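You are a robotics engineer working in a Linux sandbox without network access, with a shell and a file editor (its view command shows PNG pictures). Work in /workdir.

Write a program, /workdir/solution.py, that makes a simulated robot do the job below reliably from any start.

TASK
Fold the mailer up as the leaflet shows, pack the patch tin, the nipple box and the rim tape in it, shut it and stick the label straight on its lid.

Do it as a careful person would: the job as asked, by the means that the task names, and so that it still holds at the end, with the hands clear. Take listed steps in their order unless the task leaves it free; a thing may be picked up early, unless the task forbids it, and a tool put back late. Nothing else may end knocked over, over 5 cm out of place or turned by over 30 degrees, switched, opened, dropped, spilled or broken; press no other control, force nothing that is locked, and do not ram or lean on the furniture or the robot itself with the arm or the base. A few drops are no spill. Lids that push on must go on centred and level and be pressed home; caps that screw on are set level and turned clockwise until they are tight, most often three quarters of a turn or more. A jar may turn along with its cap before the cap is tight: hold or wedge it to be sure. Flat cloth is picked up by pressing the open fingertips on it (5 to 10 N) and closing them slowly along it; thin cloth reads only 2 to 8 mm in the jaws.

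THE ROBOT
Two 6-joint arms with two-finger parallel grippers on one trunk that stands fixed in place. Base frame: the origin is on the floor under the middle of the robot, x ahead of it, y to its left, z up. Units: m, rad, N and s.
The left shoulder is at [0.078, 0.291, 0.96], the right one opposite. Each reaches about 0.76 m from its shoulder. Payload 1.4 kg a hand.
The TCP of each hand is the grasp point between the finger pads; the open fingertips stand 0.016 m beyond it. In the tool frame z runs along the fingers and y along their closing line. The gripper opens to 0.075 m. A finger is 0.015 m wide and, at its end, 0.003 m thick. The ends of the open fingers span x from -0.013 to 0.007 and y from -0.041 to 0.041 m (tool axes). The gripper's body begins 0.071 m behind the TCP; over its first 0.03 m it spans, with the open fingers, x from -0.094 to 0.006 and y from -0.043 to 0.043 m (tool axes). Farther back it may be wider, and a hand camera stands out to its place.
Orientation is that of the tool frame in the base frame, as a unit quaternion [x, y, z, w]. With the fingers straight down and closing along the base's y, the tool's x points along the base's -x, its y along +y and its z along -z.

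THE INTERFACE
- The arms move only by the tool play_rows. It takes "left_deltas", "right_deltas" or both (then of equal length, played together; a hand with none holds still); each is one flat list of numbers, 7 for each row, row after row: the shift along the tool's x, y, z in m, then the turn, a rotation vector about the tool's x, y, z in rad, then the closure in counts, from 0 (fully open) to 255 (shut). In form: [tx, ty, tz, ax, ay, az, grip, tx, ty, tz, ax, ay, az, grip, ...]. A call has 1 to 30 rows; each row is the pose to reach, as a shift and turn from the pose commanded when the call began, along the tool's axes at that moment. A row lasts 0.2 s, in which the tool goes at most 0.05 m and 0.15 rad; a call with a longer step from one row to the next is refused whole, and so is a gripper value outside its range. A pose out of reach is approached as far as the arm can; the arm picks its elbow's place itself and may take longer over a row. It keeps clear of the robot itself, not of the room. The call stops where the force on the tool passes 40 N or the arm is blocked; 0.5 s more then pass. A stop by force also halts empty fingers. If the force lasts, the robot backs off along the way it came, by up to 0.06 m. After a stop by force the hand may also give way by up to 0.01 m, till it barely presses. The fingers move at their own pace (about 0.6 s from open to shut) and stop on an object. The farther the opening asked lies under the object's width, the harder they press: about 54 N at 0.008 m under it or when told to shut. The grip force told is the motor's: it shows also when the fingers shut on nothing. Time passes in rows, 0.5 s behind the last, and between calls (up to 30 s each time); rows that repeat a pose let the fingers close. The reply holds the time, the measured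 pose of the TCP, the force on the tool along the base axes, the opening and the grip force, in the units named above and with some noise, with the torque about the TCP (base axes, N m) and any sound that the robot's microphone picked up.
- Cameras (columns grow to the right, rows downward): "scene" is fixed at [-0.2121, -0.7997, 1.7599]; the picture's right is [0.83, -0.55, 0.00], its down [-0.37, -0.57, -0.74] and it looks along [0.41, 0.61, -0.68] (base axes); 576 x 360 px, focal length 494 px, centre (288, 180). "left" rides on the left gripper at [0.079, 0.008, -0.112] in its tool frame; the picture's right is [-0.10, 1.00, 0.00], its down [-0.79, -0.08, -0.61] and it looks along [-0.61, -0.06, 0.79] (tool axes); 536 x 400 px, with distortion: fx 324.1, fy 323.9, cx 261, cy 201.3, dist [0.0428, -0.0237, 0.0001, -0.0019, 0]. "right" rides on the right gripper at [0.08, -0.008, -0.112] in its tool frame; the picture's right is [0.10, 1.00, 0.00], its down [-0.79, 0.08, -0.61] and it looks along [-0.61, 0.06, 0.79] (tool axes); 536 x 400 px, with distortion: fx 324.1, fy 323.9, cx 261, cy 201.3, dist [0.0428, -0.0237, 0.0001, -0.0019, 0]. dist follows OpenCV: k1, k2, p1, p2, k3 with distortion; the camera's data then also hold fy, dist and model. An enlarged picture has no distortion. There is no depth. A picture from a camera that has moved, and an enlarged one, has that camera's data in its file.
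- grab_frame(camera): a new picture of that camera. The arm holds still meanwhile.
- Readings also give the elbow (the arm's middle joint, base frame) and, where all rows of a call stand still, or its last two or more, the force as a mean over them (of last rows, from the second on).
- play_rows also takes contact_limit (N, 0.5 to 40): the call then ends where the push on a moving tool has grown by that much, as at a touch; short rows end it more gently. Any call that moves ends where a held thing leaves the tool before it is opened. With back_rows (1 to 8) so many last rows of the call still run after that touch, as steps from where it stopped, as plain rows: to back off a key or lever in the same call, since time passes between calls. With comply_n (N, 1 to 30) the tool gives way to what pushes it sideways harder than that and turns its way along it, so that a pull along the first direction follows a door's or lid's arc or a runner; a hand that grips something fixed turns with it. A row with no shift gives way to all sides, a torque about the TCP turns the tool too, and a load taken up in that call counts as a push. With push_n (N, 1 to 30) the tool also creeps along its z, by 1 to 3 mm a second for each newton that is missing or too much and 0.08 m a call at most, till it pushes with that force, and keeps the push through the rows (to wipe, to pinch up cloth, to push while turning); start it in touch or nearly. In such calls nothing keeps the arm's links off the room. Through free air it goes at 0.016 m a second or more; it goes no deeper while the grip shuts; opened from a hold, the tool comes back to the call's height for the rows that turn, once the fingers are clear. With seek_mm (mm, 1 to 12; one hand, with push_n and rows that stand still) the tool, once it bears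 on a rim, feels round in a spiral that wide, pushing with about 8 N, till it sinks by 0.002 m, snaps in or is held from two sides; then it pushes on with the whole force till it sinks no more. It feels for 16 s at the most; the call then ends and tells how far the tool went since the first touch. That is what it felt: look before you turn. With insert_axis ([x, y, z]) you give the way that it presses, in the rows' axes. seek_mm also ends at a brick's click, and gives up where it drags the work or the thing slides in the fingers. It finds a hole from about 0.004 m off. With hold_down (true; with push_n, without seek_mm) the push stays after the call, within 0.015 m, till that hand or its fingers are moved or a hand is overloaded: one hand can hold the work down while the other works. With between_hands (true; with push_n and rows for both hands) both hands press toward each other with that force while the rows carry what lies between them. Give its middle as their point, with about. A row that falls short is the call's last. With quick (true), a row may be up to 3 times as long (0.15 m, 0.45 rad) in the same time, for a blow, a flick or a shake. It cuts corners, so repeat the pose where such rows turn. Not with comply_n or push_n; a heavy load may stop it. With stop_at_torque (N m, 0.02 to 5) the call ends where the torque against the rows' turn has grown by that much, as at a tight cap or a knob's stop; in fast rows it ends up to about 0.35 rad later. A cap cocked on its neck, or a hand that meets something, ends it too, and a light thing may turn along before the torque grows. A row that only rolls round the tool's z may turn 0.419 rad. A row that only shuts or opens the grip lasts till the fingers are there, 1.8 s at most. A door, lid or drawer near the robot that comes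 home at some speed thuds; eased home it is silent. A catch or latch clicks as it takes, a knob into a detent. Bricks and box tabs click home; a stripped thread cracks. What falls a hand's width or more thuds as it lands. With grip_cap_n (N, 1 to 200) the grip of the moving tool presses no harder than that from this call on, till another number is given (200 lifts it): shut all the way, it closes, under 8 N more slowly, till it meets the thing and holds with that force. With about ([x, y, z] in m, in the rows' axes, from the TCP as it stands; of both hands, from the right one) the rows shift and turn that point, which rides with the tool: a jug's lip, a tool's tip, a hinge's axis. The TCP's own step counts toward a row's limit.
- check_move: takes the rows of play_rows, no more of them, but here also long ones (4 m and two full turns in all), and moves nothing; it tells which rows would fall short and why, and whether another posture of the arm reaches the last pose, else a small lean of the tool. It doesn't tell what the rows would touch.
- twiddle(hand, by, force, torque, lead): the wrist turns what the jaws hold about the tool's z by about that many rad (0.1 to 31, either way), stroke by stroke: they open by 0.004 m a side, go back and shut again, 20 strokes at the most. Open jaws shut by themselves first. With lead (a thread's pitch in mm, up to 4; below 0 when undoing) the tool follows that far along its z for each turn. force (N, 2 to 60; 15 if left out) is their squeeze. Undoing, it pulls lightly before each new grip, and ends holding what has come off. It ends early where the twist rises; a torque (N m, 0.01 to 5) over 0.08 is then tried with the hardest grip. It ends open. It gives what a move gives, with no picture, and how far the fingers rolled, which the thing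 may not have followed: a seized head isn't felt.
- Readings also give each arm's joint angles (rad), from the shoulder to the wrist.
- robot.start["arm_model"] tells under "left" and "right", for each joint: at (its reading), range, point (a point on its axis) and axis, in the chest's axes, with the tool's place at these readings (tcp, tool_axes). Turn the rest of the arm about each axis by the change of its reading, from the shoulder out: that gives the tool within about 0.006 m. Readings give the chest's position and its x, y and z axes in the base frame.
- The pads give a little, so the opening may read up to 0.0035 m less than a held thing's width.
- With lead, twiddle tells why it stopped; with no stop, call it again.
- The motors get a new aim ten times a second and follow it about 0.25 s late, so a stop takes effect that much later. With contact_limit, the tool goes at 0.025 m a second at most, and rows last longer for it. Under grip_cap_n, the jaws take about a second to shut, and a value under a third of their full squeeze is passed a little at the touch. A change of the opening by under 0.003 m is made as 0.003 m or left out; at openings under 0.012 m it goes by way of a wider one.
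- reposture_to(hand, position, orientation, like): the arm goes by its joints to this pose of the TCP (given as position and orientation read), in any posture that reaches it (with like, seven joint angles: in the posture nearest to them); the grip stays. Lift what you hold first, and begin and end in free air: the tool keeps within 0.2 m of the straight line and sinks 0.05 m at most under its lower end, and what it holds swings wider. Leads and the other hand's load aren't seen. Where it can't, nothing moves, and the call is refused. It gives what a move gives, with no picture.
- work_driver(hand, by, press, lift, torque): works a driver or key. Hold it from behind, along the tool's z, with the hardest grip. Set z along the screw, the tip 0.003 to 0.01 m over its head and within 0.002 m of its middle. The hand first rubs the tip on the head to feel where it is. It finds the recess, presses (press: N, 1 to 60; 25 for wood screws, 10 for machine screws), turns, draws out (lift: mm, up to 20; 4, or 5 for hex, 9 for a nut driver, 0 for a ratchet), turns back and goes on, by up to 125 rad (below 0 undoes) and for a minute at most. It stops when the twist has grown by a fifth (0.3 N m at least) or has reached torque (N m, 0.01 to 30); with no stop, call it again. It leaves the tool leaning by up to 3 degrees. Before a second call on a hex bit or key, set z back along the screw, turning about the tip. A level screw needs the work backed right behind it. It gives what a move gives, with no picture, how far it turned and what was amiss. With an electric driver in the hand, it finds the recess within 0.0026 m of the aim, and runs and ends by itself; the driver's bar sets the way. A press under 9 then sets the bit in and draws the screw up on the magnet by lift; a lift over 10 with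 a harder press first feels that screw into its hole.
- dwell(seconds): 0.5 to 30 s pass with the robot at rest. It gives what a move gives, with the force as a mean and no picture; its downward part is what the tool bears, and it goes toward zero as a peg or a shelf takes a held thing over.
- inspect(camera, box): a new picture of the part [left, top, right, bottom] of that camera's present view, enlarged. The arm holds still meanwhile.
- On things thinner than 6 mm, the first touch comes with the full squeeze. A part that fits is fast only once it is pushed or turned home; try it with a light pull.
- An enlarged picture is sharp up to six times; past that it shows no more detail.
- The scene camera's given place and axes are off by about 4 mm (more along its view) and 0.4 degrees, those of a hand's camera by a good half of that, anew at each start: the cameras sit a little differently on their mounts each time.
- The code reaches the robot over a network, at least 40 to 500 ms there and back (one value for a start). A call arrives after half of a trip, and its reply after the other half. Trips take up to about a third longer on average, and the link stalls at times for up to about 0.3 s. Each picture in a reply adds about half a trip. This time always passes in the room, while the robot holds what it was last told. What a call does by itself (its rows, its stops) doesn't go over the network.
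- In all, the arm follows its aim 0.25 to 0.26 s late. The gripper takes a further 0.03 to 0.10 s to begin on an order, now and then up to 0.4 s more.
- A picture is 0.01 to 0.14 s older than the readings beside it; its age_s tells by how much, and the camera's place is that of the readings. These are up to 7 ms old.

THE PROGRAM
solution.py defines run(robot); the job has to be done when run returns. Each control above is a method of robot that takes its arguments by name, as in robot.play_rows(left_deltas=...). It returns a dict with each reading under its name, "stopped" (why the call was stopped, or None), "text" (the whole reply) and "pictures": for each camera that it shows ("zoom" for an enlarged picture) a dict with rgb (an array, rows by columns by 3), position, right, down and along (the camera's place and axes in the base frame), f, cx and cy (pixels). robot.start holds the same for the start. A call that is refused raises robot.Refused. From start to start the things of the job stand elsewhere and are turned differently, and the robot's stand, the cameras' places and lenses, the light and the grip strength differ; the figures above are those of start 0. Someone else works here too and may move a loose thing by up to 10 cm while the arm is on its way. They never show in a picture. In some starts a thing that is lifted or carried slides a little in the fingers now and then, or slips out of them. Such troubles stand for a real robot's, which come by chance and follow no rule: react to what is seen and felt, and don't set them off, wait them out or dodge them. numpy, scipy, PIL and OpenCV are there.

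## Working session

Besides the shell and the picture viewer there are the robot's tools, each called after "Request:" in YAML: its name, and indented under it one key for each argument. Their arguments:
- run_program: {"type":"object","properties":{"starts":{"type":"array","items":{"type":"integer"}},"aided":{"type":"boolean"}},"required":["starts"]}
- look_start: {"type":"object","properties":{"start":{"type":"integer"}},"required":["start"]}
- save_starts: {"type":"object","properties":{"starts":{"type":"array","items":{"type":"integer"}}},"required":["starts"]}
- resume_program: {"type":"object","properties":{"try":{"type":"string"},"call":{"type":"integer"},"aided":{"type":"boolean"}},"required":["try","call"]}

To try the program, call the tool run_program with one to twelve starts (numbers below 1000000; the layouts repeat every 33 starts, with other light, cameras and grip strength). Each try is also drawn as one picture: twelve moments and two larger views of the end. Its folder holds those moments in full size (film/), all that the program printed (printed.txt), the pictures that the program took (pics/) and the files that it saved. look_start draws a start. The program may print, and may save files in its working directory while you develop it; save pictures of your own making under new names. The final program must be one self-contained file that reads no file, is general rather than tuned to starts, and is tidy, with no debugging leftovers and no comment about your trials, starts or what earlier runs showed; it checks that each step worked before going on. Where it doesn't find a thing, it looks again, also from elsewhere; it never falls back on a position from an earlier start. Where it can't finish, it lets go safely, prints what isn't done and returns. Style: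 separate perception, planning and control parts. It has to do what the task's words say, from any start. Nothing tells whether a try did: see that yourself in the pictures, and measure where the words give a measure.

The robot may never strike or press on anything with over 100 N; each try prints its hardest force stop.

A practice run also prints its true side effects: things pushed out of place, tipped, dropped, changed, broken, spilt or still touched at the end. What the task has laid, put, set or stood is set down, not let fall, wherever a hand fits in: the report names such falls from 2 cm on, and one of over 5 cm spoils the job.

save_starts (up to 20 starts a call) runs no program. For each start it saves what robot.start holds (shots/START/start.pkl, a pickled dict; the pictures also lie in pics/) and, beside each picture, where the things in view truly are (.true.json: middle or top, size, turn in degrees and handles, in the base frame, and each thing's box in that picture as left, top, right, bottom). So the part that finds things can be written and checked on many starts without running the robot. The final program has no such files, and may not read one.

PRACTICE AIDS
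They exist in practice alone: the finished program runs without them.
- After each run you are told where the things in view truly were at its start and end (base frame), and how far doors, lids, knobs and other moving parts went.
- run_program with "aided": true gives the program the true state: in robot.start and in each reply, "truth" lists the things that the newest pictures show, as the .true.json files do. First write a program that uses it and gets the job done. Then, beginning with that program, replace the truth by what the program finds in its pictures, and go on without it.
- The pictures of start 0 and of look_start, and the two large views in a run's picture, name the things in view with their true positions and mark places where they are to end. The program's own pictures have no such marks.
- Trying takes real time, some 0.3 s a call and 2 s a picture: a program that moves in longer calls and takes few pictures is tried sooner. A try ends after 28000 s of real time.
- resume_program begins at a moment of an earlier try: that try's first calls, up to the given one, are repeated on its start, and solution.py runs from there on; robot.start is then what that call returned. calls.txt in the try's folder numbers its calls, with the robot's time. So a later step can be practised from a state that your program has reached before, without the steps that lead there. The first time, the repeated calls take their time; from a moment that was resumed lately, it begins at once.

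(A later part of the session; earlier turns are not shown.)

```bash
cd /workdir && cat p/i_strokes.py
```

```text
class Strokes:
    """Candidates for one piece of work by one hand: the same stations, each with its stage of the work,
    the opening and the mailer's shape there, but with other hand poses."""

    def __init__(self, touched, cost=0.0):
        self.touched, self.cost = touched, cost
        self.stations = []

    def add(self, stage, T, opening, shape):
        self.stations.append((stage, T, opening, shape))

    def clearances(self, space, arm, other, floor):
        """Each candidate's least clearance; one that falls under the floor is not followed further."""
        least = np.where(self.cost + np.zeros(len(self.stations[0][1])) < 1, 1.0, -1.0)
        for _, T, opening, shape in self.stations[::4] + self.stations[2::4] + self.stations[1::2]:
            alive = least > floor
            least[~alive] -= 0.001
            if alive.any():
                touched, card = shape.parted(self.touched)
                points = np.vstack([space.fixed(), card[card[:, 2] > space.table + 0.005]])
                least[alive] = np.minimum(least[alive], space.margin(arm, T[alive], opening, points, touched, other))
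        return least


class Stroke:
    """The candidate that was picked."""

    def __init__(self, arm, strokes, index, room, worth):
        self.arm, self.room, self.worth, self.panel, self.hold = arm, room, worth, strokes.touched[0], None
        self.stages, poses, self.openings, self.shapes = zip(*strokes.stations)
        self.poses = np.array([T[index] for T in poses])

    def __getitem__(self, stage):
        return self.poses[[name == stage for name in self.stages]]

    def shapes_in(self, stage):
        return [shape for name, shape in zip(self.stages, self.shapes) if name == stage]

    def opening(self, stage):
        return self.openings[self.stages.index(stage)]

    def swept(self, *stages):
        """Points that the arm passes, in these stages or in all."""
        stations = zip(self.stages, self.arm.solve(self.poses), self.openings)
        return thinned(np.vstack([arm_points(self.arm, q, opening) for name, q, opening in stations if name in (stages or [name])]), 0.02)


def search(space, arm, make, bounds, other=None):
    """The stroke with the most room for its cost that `make` gives for values within the bounds.
    `other` are the points that the other arm takes up, if it is at work."""
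    random, (low, high) = np.random.default_rng(0), np.array(bounds, float).T
    x, floor = random.uniform(low, high, (700, len(low))), -0.004
    for spread in (0.12, 0.06, 0.03, 0.0):
        strokes = make(*x.T)
        room = strokes.clearances(space, arm, other, floor)
        worth = np.minimum(room, 0.016) - strokes.cost + np.minimum(room - 0.006, 0) * 3
        order = np.argsort(-worth)
        stroke, floor = Stroke(arm, strokes, order[0], room[order[0]], worth[order[0]]), max(floor, min(room[order[:6]].min() - 0.002, 0.006))
        stroke.x, stroke.strokes, stroke.index = x[order[0]], strokes, order[0]  # dev
        if room.max() < -0.045:
            break
        x = x[np.tile(order[:6], 20)]
        x[6:] = np.clip(x[6:] + spread * (high - low) * random.normal(size=x[6:].shape), low, high)
    return stroke


def course(mailer, *changes, step=12):
    """The shapes on the mailer's way through the changes of its angles."""
    shapes = [mailer]
    for change in changes:
        start = shapes[-1]
        count = int(np.ceil(max(abs(value - start[name]) for name, value in change.items()) / step))
        shapes += [start.bent({name: start[name] + (value - start[name]) * k / count for name, value in change.items()})
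                   for k in range(1, count + 1)]
    return shapes


def thinned(points, cell):
    return points[np.unique(np.round(points / cell).astype(int), axis=0, return_index=True)[1]]


def clasp(x, z, slant, flip):
    """The tool in a panel's frame, with the tips at (x, z) on both faces; it comes in over the free end,
    slanted toward the panel's z by so many degrees. The sign of `flip` tells which way round it is."""
    back = vec(cosd(slant), 0, sind(slant))
    R = axes(-back, np.where(flip < 0, -1, 1)[..., None] * np.cross(back, EY))
    return pose(vec(x, 0, z) - R @ TIP, R)


def prod(x, y, tilt, aside, z, slant, flip):
    """The tool in a crease's frame, closing across the crease. A point at the fingers' ends, `aside` of their middle,
    is at (x, y, z), and the tool stands like a panel that is folded by `tilt`."""
    return shift(x, y, 0) @ turn(EZ, tilt) @ shift(5.5 * MM * np.abs(sind(slant)), -aside, 0) @ clasp(0, z, slant, flip)


def tilted(mailer, right, back, roll):
    """Tool orientations that lean by so many degrees to the mailer's right and back."""
    return mailer.T[:3, :3] @ leaning(np.hypot(right, back), np.degrees(np.arctan2(back, right)), roll)


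def free_edge(name):
    return 69 * MM if kind(name) == "inner" else PANELS[name].length


def pinches(mailer, name, lift, z, slant, flip):
    """One fingertip stands by the crease of a lying panel, the other at its free edge, and the hand rolls over the first."""
    length = free_edge(name) * cosd(mailer[name])
    span = min(OPEN, length + 3 * MM)
    level, C = 90 - np.degrees(CARD / span), mailer.crease(name)
    strokes = Strokes([name], np.abs(slant) * 0.0004 + np.abs(z) * 0.02 + (name == "front") * (np.abs(z) < 0.026))
    stations = [("in", 0.006, 0.02 + free_edge(name) * sind(mailer[name] + 12), 0), ("down", 0.006, 0, 0), ("down", 0, 0, 0)]
    stations += [("roll", 0, 0, roll) for roll in np.linspace(0, lift, 5)] + [("out", 0.006, 0.04, lift)]
    for stage, x, y, roll in stations:
        T = C @ prod(length - span + x, CARD / 2 + y, level + roll, span / 2, z, slant, flip)
        strokes.add(stage, T, span, mailer.bent({name: mailer[name] + roll}))
    return strokes


def turnings(mailer, name, ahead, there, back, along, slant, flip, depth=0.022):
    """The jaws go over a panel's cut edge (so far along it), shut, lead the card through the shapes `there` and `back`,
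    and leave. They come in turned `ahead` of the panel, so that its edge lies on one finger and its face under the other."""
    index = np.flatnonzero((RIM_PANEL == list(PANELS).index(name)) & (RIM_CREASE < 0))
    index = index[(along * (len(index) - 1)).astype(int)]
    rim, outward, way = RIM_POINT[index][:, [0, 2]], RIM_OUTWARD[index][:, [0, 2]], vec(cosd(slant), sind(slant))
    tips = rim - depth * way
    pad = [tips + up * way + across * way[:, ::-1] * [1, -1] for up in (-0.004, 0.6 * depth) for across in (-0.008, 0.008)]
    good = (dot(way, outward) > 0.45) & inside(PANELS[name].shape, np.array(pad)).all(0) & (tips[:, 0] > 0.018)
    strokes, grip, edge = Strokes([name], 1.0 * ~good), clasp(*tips.T, slant, flip), rim[:, 0]
    opening = 0.018 + depth * np.tan(np.radians(abs(ahead))) if ahead else 0.03
    T = mailer.frame(name) @ shift(edge) @ turn(EZ, ahead) @ shift(-edge, (edge - tips[:, 0]) * np.tan(np.radians(ahead)) / 2) @ grip
    strokes.add("in", T @ shift(z=-depth - 0.015), opening, mailer)
    strokes.add("over", T, opening, mailer)
    for stage, shape in [("there", shape) for shape in there] + [("back", shape) for shape in back]:
        T = shape.frame(name) @ grip
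        strokes.add(stage, T, CARD, shape)
    strokes.add("open", T, 0.036, shape)
    strokes.add("out", T @ shift(z=-depth - 0.015), 0.036, shape)
    return strokes


def against(F, outline, T, opening=0.0):
    """The poses T, shifted square to a panel till a finger just touches its outer face;
    also the fingers' points in the panel's frame, with a height of -1 where they are beside it."""
    up, side, share = grid(np.arange(0, 0.06, 0.004), SIDES, (0, 0.5, 1))
    across = side * (opening / 2 + 0.003 + np.maximum(0.17 * up, 0.33 * up - 0.0045))
    local = apply(inv(F) @ T, vec(0.0065 - share * (0.011 + up), across, TIP[2] - up))
    local[..., 1] = np.where(inside(outline, local[..., [0, 2]]), local[..., 1], -1)
    depth = np.maximum(local[..., 1].max(-1), -0.003) + CARD / 2
    return pose(-depth[:, None] * F[..., :3, 1]) @ T, local - (depth[:, None, None] - CARD / 2) * EY


def sweeps(shapes, name, reaches, z, *leans, foot=None):
    """The shut fingers go behind a panel, push on its outer face through the shapes and let it spring back.
    The leans are the tool's (to the right, to the back, roll) at first, and their change on the way. Where it leans over
    the panel, the fingers bear on the free edge. Where the panel stands on a wall that could give way, they slide down
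    to that wall's `foot`, which draws the wall shut."""
    first, change, length = np.array(leans[:3]), np.array(leans[3:]), PANELS[name].length
    strokes = Strokes([name], norm(change.T) * 0.00003 + (name == "front") * (np.abs(z) < 0.026))
    stations = [("there", *pair) for pair in zip(np.linspace(0, 1, len(shapes)), shapes)]
    stations += [("back", *station[1:]) for station in stations[-2::-1] if station[2][name] > sprung(shapes[-1][name]) - 22]
    for stage, share, shape in stations:
        F, R, reach = shape.frame(name), tilted(shape, *(first + share * change)), np.interp(share, (0, 0.6, 1), reaches)
        back = -R[..., 2] @ F[:3, :3]
        ahead = np.degrees(np.arctan2(back[:, 1], back[:, 0])).clip(0) * (foot is None)
        strokes.cost = strokes.cost + 0.00003 * ahead + (ahead > 70)
        if foot is not None:
            height = np.interp(shape[name], (0, 65, 125), (0.012, 0.02, 0.004)) if stage == "there" else 0.005
            z = foot - np.sign(foot) * (height + np.abs(R[:, 2, :2]) @ [0.0055, 0.003])
        F = F @ shift(length) @ turn(EZ, ahead) @ shift(-length)
        T, fingers = against(F, PANELS[name].shape, pose(place(F, vec(reach, 0, z)) - R @ TIP, R))
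        if foot is not None and stage == "there":
            above = np.abs(fingers[..., 2] - z[:, None])
            lever = np.where(fingers[..., 1] > -0.002 - 0.1 * above, above / fingers[..., 0].clip(0.005), 0).max(1)
            strokes.cost = strokes.cost + 0.02 * (lever * max(-cosd(shape[name]), 0.4) - 0.25).clip(0)
        if not share:
            under = pose(-0.009 * F[:, :3, 1]) @ T
            strokes.add("in", pose((length - reach + 0.012) * F[:, :3, 0]) @ under, 0.0, shape)
            strokes.add("under", under, 0.0, shape)
        strokes.add(stage, T, 0.0, shape)
    return strokes


def rolled(side, outer, over):
    """The angles of a side wall whose top and inner wall are bent over by so much together."""
    return {("outer", side): outer, ("top", side): over / 2, ("inner", side): over / 2}


def tipped(mailer, side, angle=7):
    """The mailer raised at one side, about the other side's lower edge."""
    edge = shift(-side * PANELS["base"].length)
    changes = {("outer", -side): max(angle, mailer["outer", -side]), ("outer", side): -3}
    return mailer.bent(changes, mailer.T @ edge @ turn(EY, -side * angle) @ inv(edge))


def outer_face(mailer, C, name, reach):
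    """Where a panel's outer face is, so far from its crease, in the cross-section that a crease's frame C has."""
    return place(inv(C) @ mailer.frame(name), [reach, -CARD / 2, 0])[:2]


def rolls(mailer, side, whole, low, z, slant, flip):
    """The shut fingers go under the side panel and raise it by its inner wall. On the way they open, so that the outer finger
    takes the outer wall over. In a whole roll the inner one then bends the inner wall down, and both close the two walls on
    each other. A side panel that lies on the table is first raised by tipping the mailer."""
    name, C = ("inner", side), mailer.crease(("outer", side))
    cost = np.abs(slant) * 0.0001 + np.abs(z) * 0.05 + (low - 40) * 0.0004
    strokes = Strokes([name] + [(part, side) for part in ("top", "outer", "front ear", "back ear")], cost)
    raised, bent = mailer["outer", side], min(mailer["top", side] + mailer[name], 115)

    def add(stage, corner, tilt, opening, shape, thickness=0.0):
        strokes.add(stage, C @ prod(*corner, tilt, opening / 2 + thickness, z, slant, flip), opening, shape)

    def face(shape, reach):
        return outer_face(shape, C, name, reach)

    def span(shape, corner, tilt):
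        """The opening at which the outer finger meets the outer wall, if the wall is between the jaws."""
        wall = np.array([outer_face(shape, C, ("outer", side), reach) for reach in np.arange(0.074, 0, -0.002)]) - corner
        within = wall @ vec(cosd(tilt), sind(tilt)) > 0
        return (wall @ vec(sind(tilt), -cosd(tilt)))[within].max() if within.sum() > 4 else OPEN

    if raised < 25:
        start = tipped(mailer, side) if face(mailer, free_edge(name))[1] < 0.025 else mailer
        edge = face(start, free_edge(name))
        add("in", (edge[0] + 0.012, 0.008), 52, 0.0, start, 0.003)
        add("under", (edge[0] - 0.3 * edge[1] - 0.012, 0.008), 52, 0.0, start, 0.003)
    for outer, over in ((14, 8), (22, 20), (33, 32), (48, 40), (64, 46), (80, 56), (88, 76)):
        over = max(over, bent)
        shape, share = mailer.bent(rolled(side, outer, over)), np.interp(outer, (22, 48), (0, 1))
        tilt, way = 52 + share * (low - 52), max(outer + over, 62)
        corner = face(shape, free_edge(name)) - 0.036 * vec(cosd(way), sind(way))
        opening = min(0.07 * share, span(shape, corner, tilt))
        if outer > min(raised, 80) - 13:
            if not strokes.stations:
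                opening = min(0.07 * share, opening + 0.015)
                add("in", corner + 0.045 * vec(cosd(tilt), sind(tilt)), tilt, opening, mailer)
            add("lift" if outer < 20 else "over", corner, tilt, opening, shape, 0.003 * (way < 135))
    if not whole:
        for _, T, opening, shape in strokes.stations[-2:-6:-1]:
            strokes.add("out", T, opening, shape)
        strokes.add("out", T @ shift(z=-0.04), opening, mailer.bent(rolled(side, 50, 40)))
        return strokes
    for over, reach, tilt in ((95, 0.035, 54), (115, 0.037, 64), (135, 0.04, 72), (150, 0.047, 82), (158, 0.055, 89), (178, 0.049, 90)):
        shape = mailer.bent(rolled(side, 90, max(over, bent)))
        corner = face(shape, reach)
        add("bend" if over < 170 else "high", corner, tilt, (CARD / 2 - corner[0]) / sind(tilt), shape)
    add("home", face(shape, 0.06), 90, 0.011, shape)
    for height, opening in ((0.062, 0.05), (0.12, 0.07)):
        add("out", (-0.03, height), 90, opening, shape)
    return strokes


def crimps(mailer, name, z, slant, flip, angle=160):
    """The open jaws come from the side, behind a wing. One finger pushes it forward and over, till the other stands
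    behind the lid; then they close the wing on the lid as far as the angle."""
    C, strokes = mailer.crease(name), Strokes([name, "lid", "flap"], np.abs(z) * 0.1)
    for fold in [mailer[name] - 12] + [fold for fold in (60, 82, 104, 124, 143, angle) if fold > mailer[name]]:
        x, y = outer_face(mailer.bent({name: fold}), C, name, 0.043)
        opening = y + CARD / 2 + np.interp(fold, (40, 104, 130), (0.025, 0.007, 0))
< truncated lines 261-354 >
..., 0.036, mailer)
    strokes.add("over", mailer.frame(wall) @ grip, 0.036, mailer)
    for shape in shapes:
        strokes.add("there", shape.frame(wall) @ grip, 0.01, shape)
    strokes.add("out", shape.frame(wall) @ shift(0.04) @ grip, 0.036, shape)
    return strokes


def presses(shapes, x, y, way, slant, flip, opening=0.07):
    """Both open fingertips come down on card that lies flat, either side of (x, y), and stay on it through the shapes."""
    lying = [name for name in PANELS if all(abs(shape[crease]) < 3 for shape in shapes for crease in lineage(name))]
    spot = shift(x, y, CARD / 2) @ turn(EZ, way)
    soles = apply(spot, grid((-0.045, -0.033, 0.033, 0.045), (-0.012, 0.012), [0]).T)
    borne = np.any([inside(PANELS[name].shape, apply(inv(PANELS[name].flat), soles)[..., [0, 2]]) for name in lying], 0).all(1)
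    local = spot @ turn(EX, 90) @ prod(0, 0, 90, 0, 0, slant, flip)
    strokes = Strokes(["base"], ~borne + 0.03 * np.hypot(x, y) + np.abs(slant) * 0.0002)
    strokes.add("in", shift(z=0.04) @ shapes[0].T @ local, opening, shapes[0])
    for shape in shapes:
        strokes.add("down", shape.T @ local, opening, shape)
    return strokes


def holds(shapes, line, x, y, *rest):
    """Presses that keep the mailer in place; the nearer to the line of a push (a point and a way), the better."""
    strokes = presses(shapes, x, y, *rest)
    if line:
        strokes.cost = strokes.cost + 0.1 * np.abs(np.cross(vec(x, y, 0) - line[0], line[1])[:, 2])
    return strokes


class Slide:
    """Plans how the mailer slides over the table between the things. A place is (x, y, heading)."""

    def __init__(self, mailer, space):
        self.things = cKDTree(space.fixed())
        self.shape = thinned(mailer.bent({}, np.eye(4)).points(), 0.02)
        self.start, self.height = np.r_[mailer.T[:2, 3], heading(mailer.T)], mailer.T[2, 3]
        self.nearest = space.front + (0.045 if mailer["front"] > 60 else 0.06)

    def poses(self, places):
        return shift(places[..., 0], places[..., 1], self.height) @ turn(EZ, places[..., 2])

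    def lack(self, places, points, wanted=0.02):
        """How much clearance points in the mailer's frame lack at each place."""
        return (wanted - self.things.query(apply(self.poses(places), points), distance_upper_bound=wanted)[0].min(-1, initial=1)).clip(0)

    def places(self, wish, hands):
        """Free places, those nearest to the wish first; `hands` are the points that the hands will pass at the wished one."""
        places = wish + grid(np.arange(-3, 8) * 0.015, np.arange(-9, 10) * 0.02, np.arange(-7, 8) * 4).T
        places, hands = places[places[:, 0] > self.nearest], apply(inv(self.poses(wish)), hands[hands[:, 2] < self.height + 0.13])
        cost = (((places - wish) / [0.02, 0.04, 8]) ** 2).sum(1) + (self.lack(places, self.shape) / 0.006) ** 4
        return places[np.argsort(cost + (self.lack(places, hands) / 0.004) ** 2)]

    def way(self, goal):
        """Poses from the start to the goal."""
        vias = (self.start + goal) / 2 + grid(np.arange(-3, 4) * 0.02, np.arange(-4, 5) * 0.02, np.arange(-2, 3) * 12).T
        ways = np.concatenate([np.linspace(self.start, vias, 6, False, axis=1), np.linspace(vias, goal, 7, axis=1)], 1)
        length = norm(np.diff(ways, axis=1) * [1, 1, 0.004]).sum(1)
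        return self.poses(ways[np.argmin(length + 1000 * (self.lack(ways, self.shape) ** 2).mean(1) + (vias[:, 0] < self.nearest))])


def first(results):
    return next((result for result in results if result), None)


FLIP = (-1, 1)
BACK_EARS, FRONT_EARS = ([(name, -side) for side in SIDES] for name in ("back ear", "front ear"))


class Planner:
    """Finds a stroke for each piece of work on a given mailer; None where there is none."""

    def __init__(self, space, arms):
        self.space, self.arms, self.need = space, arms, 0.004

    def own(self, name):
        """The arm on a side panel's side, or both for a panel in the middle."""
        return self.arms if isinstance(name, str) else [arm for arm in self.arms if arm.sign == -name[1]]

    def alone(self, makers, bounds, arms=None, other=None):
        found = [search(self.space, arm, make, bounds, other) for make in makers for arm in arms or self.arms]
        return max((stroke for stroke in found if stroke.room > self.need), key=lambda stroke: stroke.worth, default=None)

    def with_hold(self, makers, bounds, arms, pushes=False):
        """A stroke, and in its `hold` a press by the other hand that keeps the mailer in place meanwhile."""
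        found = []
        for stroke in filter(None, (self.alone(makers, bounds, [arm]) for arm in arms)):
            tips = place(inv(stroke.shapes[0].T) @ stroke.poses, TIP)
            line = (tips[2], unit((tips[2] - tips[1]) * [1, 1, 0])) if pushes else None
            stroke.hold = self.alone([partial(holds, stroke.shapes[::3], line)], [(-0.19, 0.19), (-0.06, 0.12), (0, 180), (-45, 45), FLIP],
                                     [arm for arm in self.arms if arm is not stroke.arm], stroke.swept())
            found += [stroke] if stroke.hold else []
        return max(found, key=lambda stroke: stroke.worth + stroke.hold.worth, default=None)

    def shove(self, mailer, way):
        return self.alone([partial(presses, [mailer.bent({}, T) for T in way])], [(-0.04, 0.04), (-0.015, 0.015), (0, 180), (-45, 45), FLIP])

    def pinch(self, mailer, name):
        half = 0.065 if name == "front" else 0.008 if kind(name) == "inner" else 0.012
        return first(self.alone([partial(pinches, mailer, name, lift)], [(-half, half), (-most, most), FLIP], self.own(name))
                     for most, lift in ((10, 55), (10, 45), (20, 45)))

    def front_sweep(self, mailer):
        return self.with_hold([partial(sweeps, course(mailer, {"front": 149}), "front", [0.054] * 3)],
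                              [(-0.06, 0.06), (-25, 25), (-35, 0), (-180, 180), (0, 0), (-10, 25), (0, 0)], self.arms, True)

    def leads(self, mailer, name, ways):
        """Each way is an angle ahead and the changes there and back."""
        makers = []
        for ahead, there, back in ways:
            shapes = course(mailer.bent({name: mailer[name] + ahead}), *there)
            makers.append(partial(turnings, mailer, name, ahead, shapes, course(shapes[-1], *back)))
        return self.alone(makers, [(0, 1), (-100, 100), FLIP], self.own(name))

    def carry(self, mailer, way):
        """Slides the mailer along by its front wall."""
        shapes = [mailer.bent({"front": 90}, T) for T in way]
        return self.alone([partial(turnings, mailer, "front", 0, shapes, shapes[-1:])], [(0, 1), (-45, 45), FLIP])

    def back_lift(self, mailer, ear):
        """Leads the back wall up by its ear."""
        return first(self.leads(mailer, ear, [(20, [{"back": top, ear: last}], [{"back": 0.55 * top - 3}]) for last in (35, 55)])
                     for top in (92, 80, 70, 60) if 0.5 * top > mailer["back"] + 7)

    def back_fold(self, mailer, ear):
        """Leads the back wall on, far past upright; its ear is bent straight so that it passes over the side panel."""
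        there = [{"back": 95, ear: 5}, {"back": 146, ear: -20}]
        return self.leads(mailer, ear, [(ahead, there, [{"back": 84, ear: 0}]) for ahead in (-min(20, mailer[ear]), 0)])

    def front_start(self, mailer):
        """The pinch of the front wall, if the sweep can follow it."""
        return self.front_sweep(mailer.bent({"front": 25})) and self.pinch(mailer, "front")

    def back_start(self, mailer):
        """The pinch of a back ear by which the back wall can then be raised and folded."""
        return first(self.back_fold(mailer.bent({"back": 45, ear: 31}), ear) and self.back_lift(mailer.bent({ear: 21}), ear)
                     and self.pinch(mailer, ear) for ear in BACK_EARS)

    def ear_sweep(self, mailer, ear):
        low = min(PANELS[ear].low, PANELS[ear].high, key=lambda z: place(mailer.frame(ear), z * EZ)[2])
        shapes, side = course(mailer, {ear: 65}, {ear: 145, PANELS[ear].parent: 89}), ear[1]
        return self.with_hold([partial(sweeps, shapes, ear, (0.04, 0.036, 0.042), foot=low + np.sign(low) * 0.0035)],
                              [(0, 0), sorted((0, 50 * side)), (-45, 30), (-180, 180), sorted((-45 * side, 20 * side)), (-50, 30), (-90, 90)],
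                              self.own(ear))

    def roll(self, mailer, side):
        """The roll of a side wall. Its top only comes down over the ears if front and back wall are upright, so the other hand
        holds the finished side wall or else the wall that leans out more. Under an upright wall's ear a lying side panel would
        stick; to raise that, the front wall is held leaning out, and the panel is only raised if the back wall leans."""
        lying, ear = mailer["outer", side] < 25, ("back ear", -side)
        wall = ("outer", -side) if mailer["inner", -side] > 80 else "front" if lying or mailer["front"] < mailer["back"] else "back"
        start = mailer.bent({wall: 82 if lying and wall == "front" else 91})
        shapes = [start, tipped(start, side) if lying else start, mailer.bent({wall: 91, **rolled(side, 90, 180)})]
        make, bounds = ((partial(turnings, mailer, ear, 0, shapes, shapes[-1:]), [(0, 1), (-130, 130), FLIP]) if wall == "back" else
                        (partial(grips, mailer, wall, shapes), [(-0.07, 0.07), (-45, 45), FLIP]))
        makers = [partial(rolls, start, side, not lying or mailer["back"] > 84, low) for low in (44, 52)]
        return self.paired(partial(self.alone, makers, [(-0.03, 0.03), (-40, 40), FLIP], self.own(("outer", side))),
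                           partial(self.alone, [make], bounds, self.own(ear)))

    @staticmethod
    def paired(work, hold):
        """A stroke and its hold, each found with the other in mind."""
        found = []
        for holding in (hold(), None):
            stroke = work(holding and holding.swept("there"))
            if stroke:
                stroke.hold = hold(stroke.swept())
                found += [stroke] if stroke.hold else []
        return max(found, key=lambda stroke: stroke.worth + stroke.hold.worth, default=None)

    def braced(self, mailer, work, arm):
        """The stroke that `work` finds for an arm, while the other hand holds the finished box by a wall."""
        helper, = (other for other in self.arms if other is not arm)
        walls = [partial(grips, mailer, wall, [mailer.bent({wall: 90})]) for wall in ("front", ("outer", -helper.sign))]
        return self.paired(partial(work, [arm]), partial(self.alone, walls, [(-0.07, 0.07), (-50, 50), FLIP], [helper]))

    def wing_fold(self, mailer, wing):
        shapes = course(mailer, {wing: 96})
        make = partial(turnings, mailer, wing, 0, shapes, course(shapes[-1], {wing: 52}))
        return self.braced(mailer, partial(self.alone, [make], [(0, 1), (-100, 100), FLIP]), *self.own(wing))

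    def crimp(self, mailer, wing):
        work = partial(self.alone, [partial(crimps, mailer, wing)], [(-0.015, 0.015), (-60, 60), FLIP])
        return self.braced(mailer, work, *self.own(wing))

    def flap_fold(self, mailer):
        """The lid is leaned back meanwhile, so that the wrist can follow."""
        shapes = course(mailer, {"flap": 106, "lid": -20})
        make = partial(turnings, mailer, "flap", 0, shapes, course(shapes[-1], {"flap": 58, "lid": 0}))
        return first(self.braced(mailer, partial(self.alone, [make], [(0, 1), (-75, 75), FLIP]), arm) for arm in self.arms)

    def tuck(self, mailer):
        return self.alone([partial(tucks, mailer)], [(-0.03, 0.03), (-35, 35), FLIP])

    def last_tuck(self, mailer, label):
        """The tuck, if the label can be put on after it."""
        stroke = self.tuck(mailer)
        return stroke and self.labelling(mailer.bent(SHUT), label) and stroke

    def without(self, *names):
        """A planner that does not mind these things."""
        space = Space(self.space.table)
        space.things = {name: points for name, points in self.space.things.items() if name not in names}
        planner = Planner(space, self.arms)
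        planner.need = self.need
        return planner

    def move_spare(self, mailer, spare, goal, spins):
        bounds = [(0, 360), (0, 0) if spare.round else (-0.008, 0.008), (0, 55), (-12, 12), (-13, 13)]
        return self.without(spare.name).alone([partial(carries, mailer, spare, goal, spins)], bounds)

    def pack(self, mailer, spare):
        """The lid gives way easily, so the hand may graze it."""
        return self.move_spare(mailer.bent({"lid": mailer["lid"] - 7}), spare, mailer.T @ spare.slot, (spare.spin, spare.spin + 180))

    def turn_spare(self, mailer, spare, later):
        """Sets a spare down on a free spot from which it can be packed once the mailer is at the later place."""
        foot = min((arm.linkage.foot for arm in self.arms), key=lambda foot: norm(foot - spare.T[:3, 3]))
        things = cKDTree(np.vstack([self.without(spare.name).space.fixed(), mailer.points(), later.points()])[:, :2])
        spots = grid(np.arange(0.27, 0.5, 0.015), np.arange(-0.48, 0.49, 0.015), [spare.T[2, 3]]).T
        spots = thinned(spots[things.query(spots[:, :2])[0] > 0.05], 0.06)
        for spot in spots[np.argsort(np.abs(norm((spots - foot)[:, :2]) - 0.34) + 0.3 * norm(spots - spare.T[:3, 3]))[:6]]:
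            for angle in (0, 35, -35, 70, -70):
                moved_spare = copy.copy(spare)
                moved_spare.T = pose(spot, axes(EZ, spot - foot)) @ turn(EZ, angle + 90 - spare.spin)
                stroke = self.pack(later, moved_spare) and first(
                    self.move_spare(mailer, spare, moved_spare.T @ turn(EZ, spin), (spin % 180, spin % 180 + 180)) for spin in (90, 270, 0, 180))
                if stroke:
                    return stroke
        raise NoRoom(f"the hands cannot get at the {spare.name}")

    def labelling(self, mailer, label):
        """Taking and laying the label; its hold is the other hand's press on the laid label's far side."""
        bounds = [(0, 90), (0.011, 0.02), (0.006, 0.016), (0, 50), (0, 40), (0, 55), (0, 40), FLIP]
        for side in (-1, 1):
            stroke = self.alone([partial(labellings, mailer, label, side)], bounds)
            if stroke:
                make = partial(taps, mailer, label_place(mailer), [(-side * THIRD[0], 0)], 0.012)
                helper = [arm for arm in self.arms if arm is not stroke.arm]
                stroke.side, stroke.hold = side, self.alone([make], [(50, 130), (-50, 50), FLIP], helper, stroke.swept("open", "out"))
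                if stroke.hold:
                    return stroke
        return None

    def rubbing(self, mailer, label):
        """Taps all over the laid label, from its middle row outward."""
        spots = grid(np.array([0, 1, -1]) * THIRD[1], np.array(SIDES) * THIRD[0] / 2).T[:, ::-1]
        return self.alone([partial(taps, mailer, label, spots, 0.03)], [(0, 0), (-50, 50), FLIP])
```

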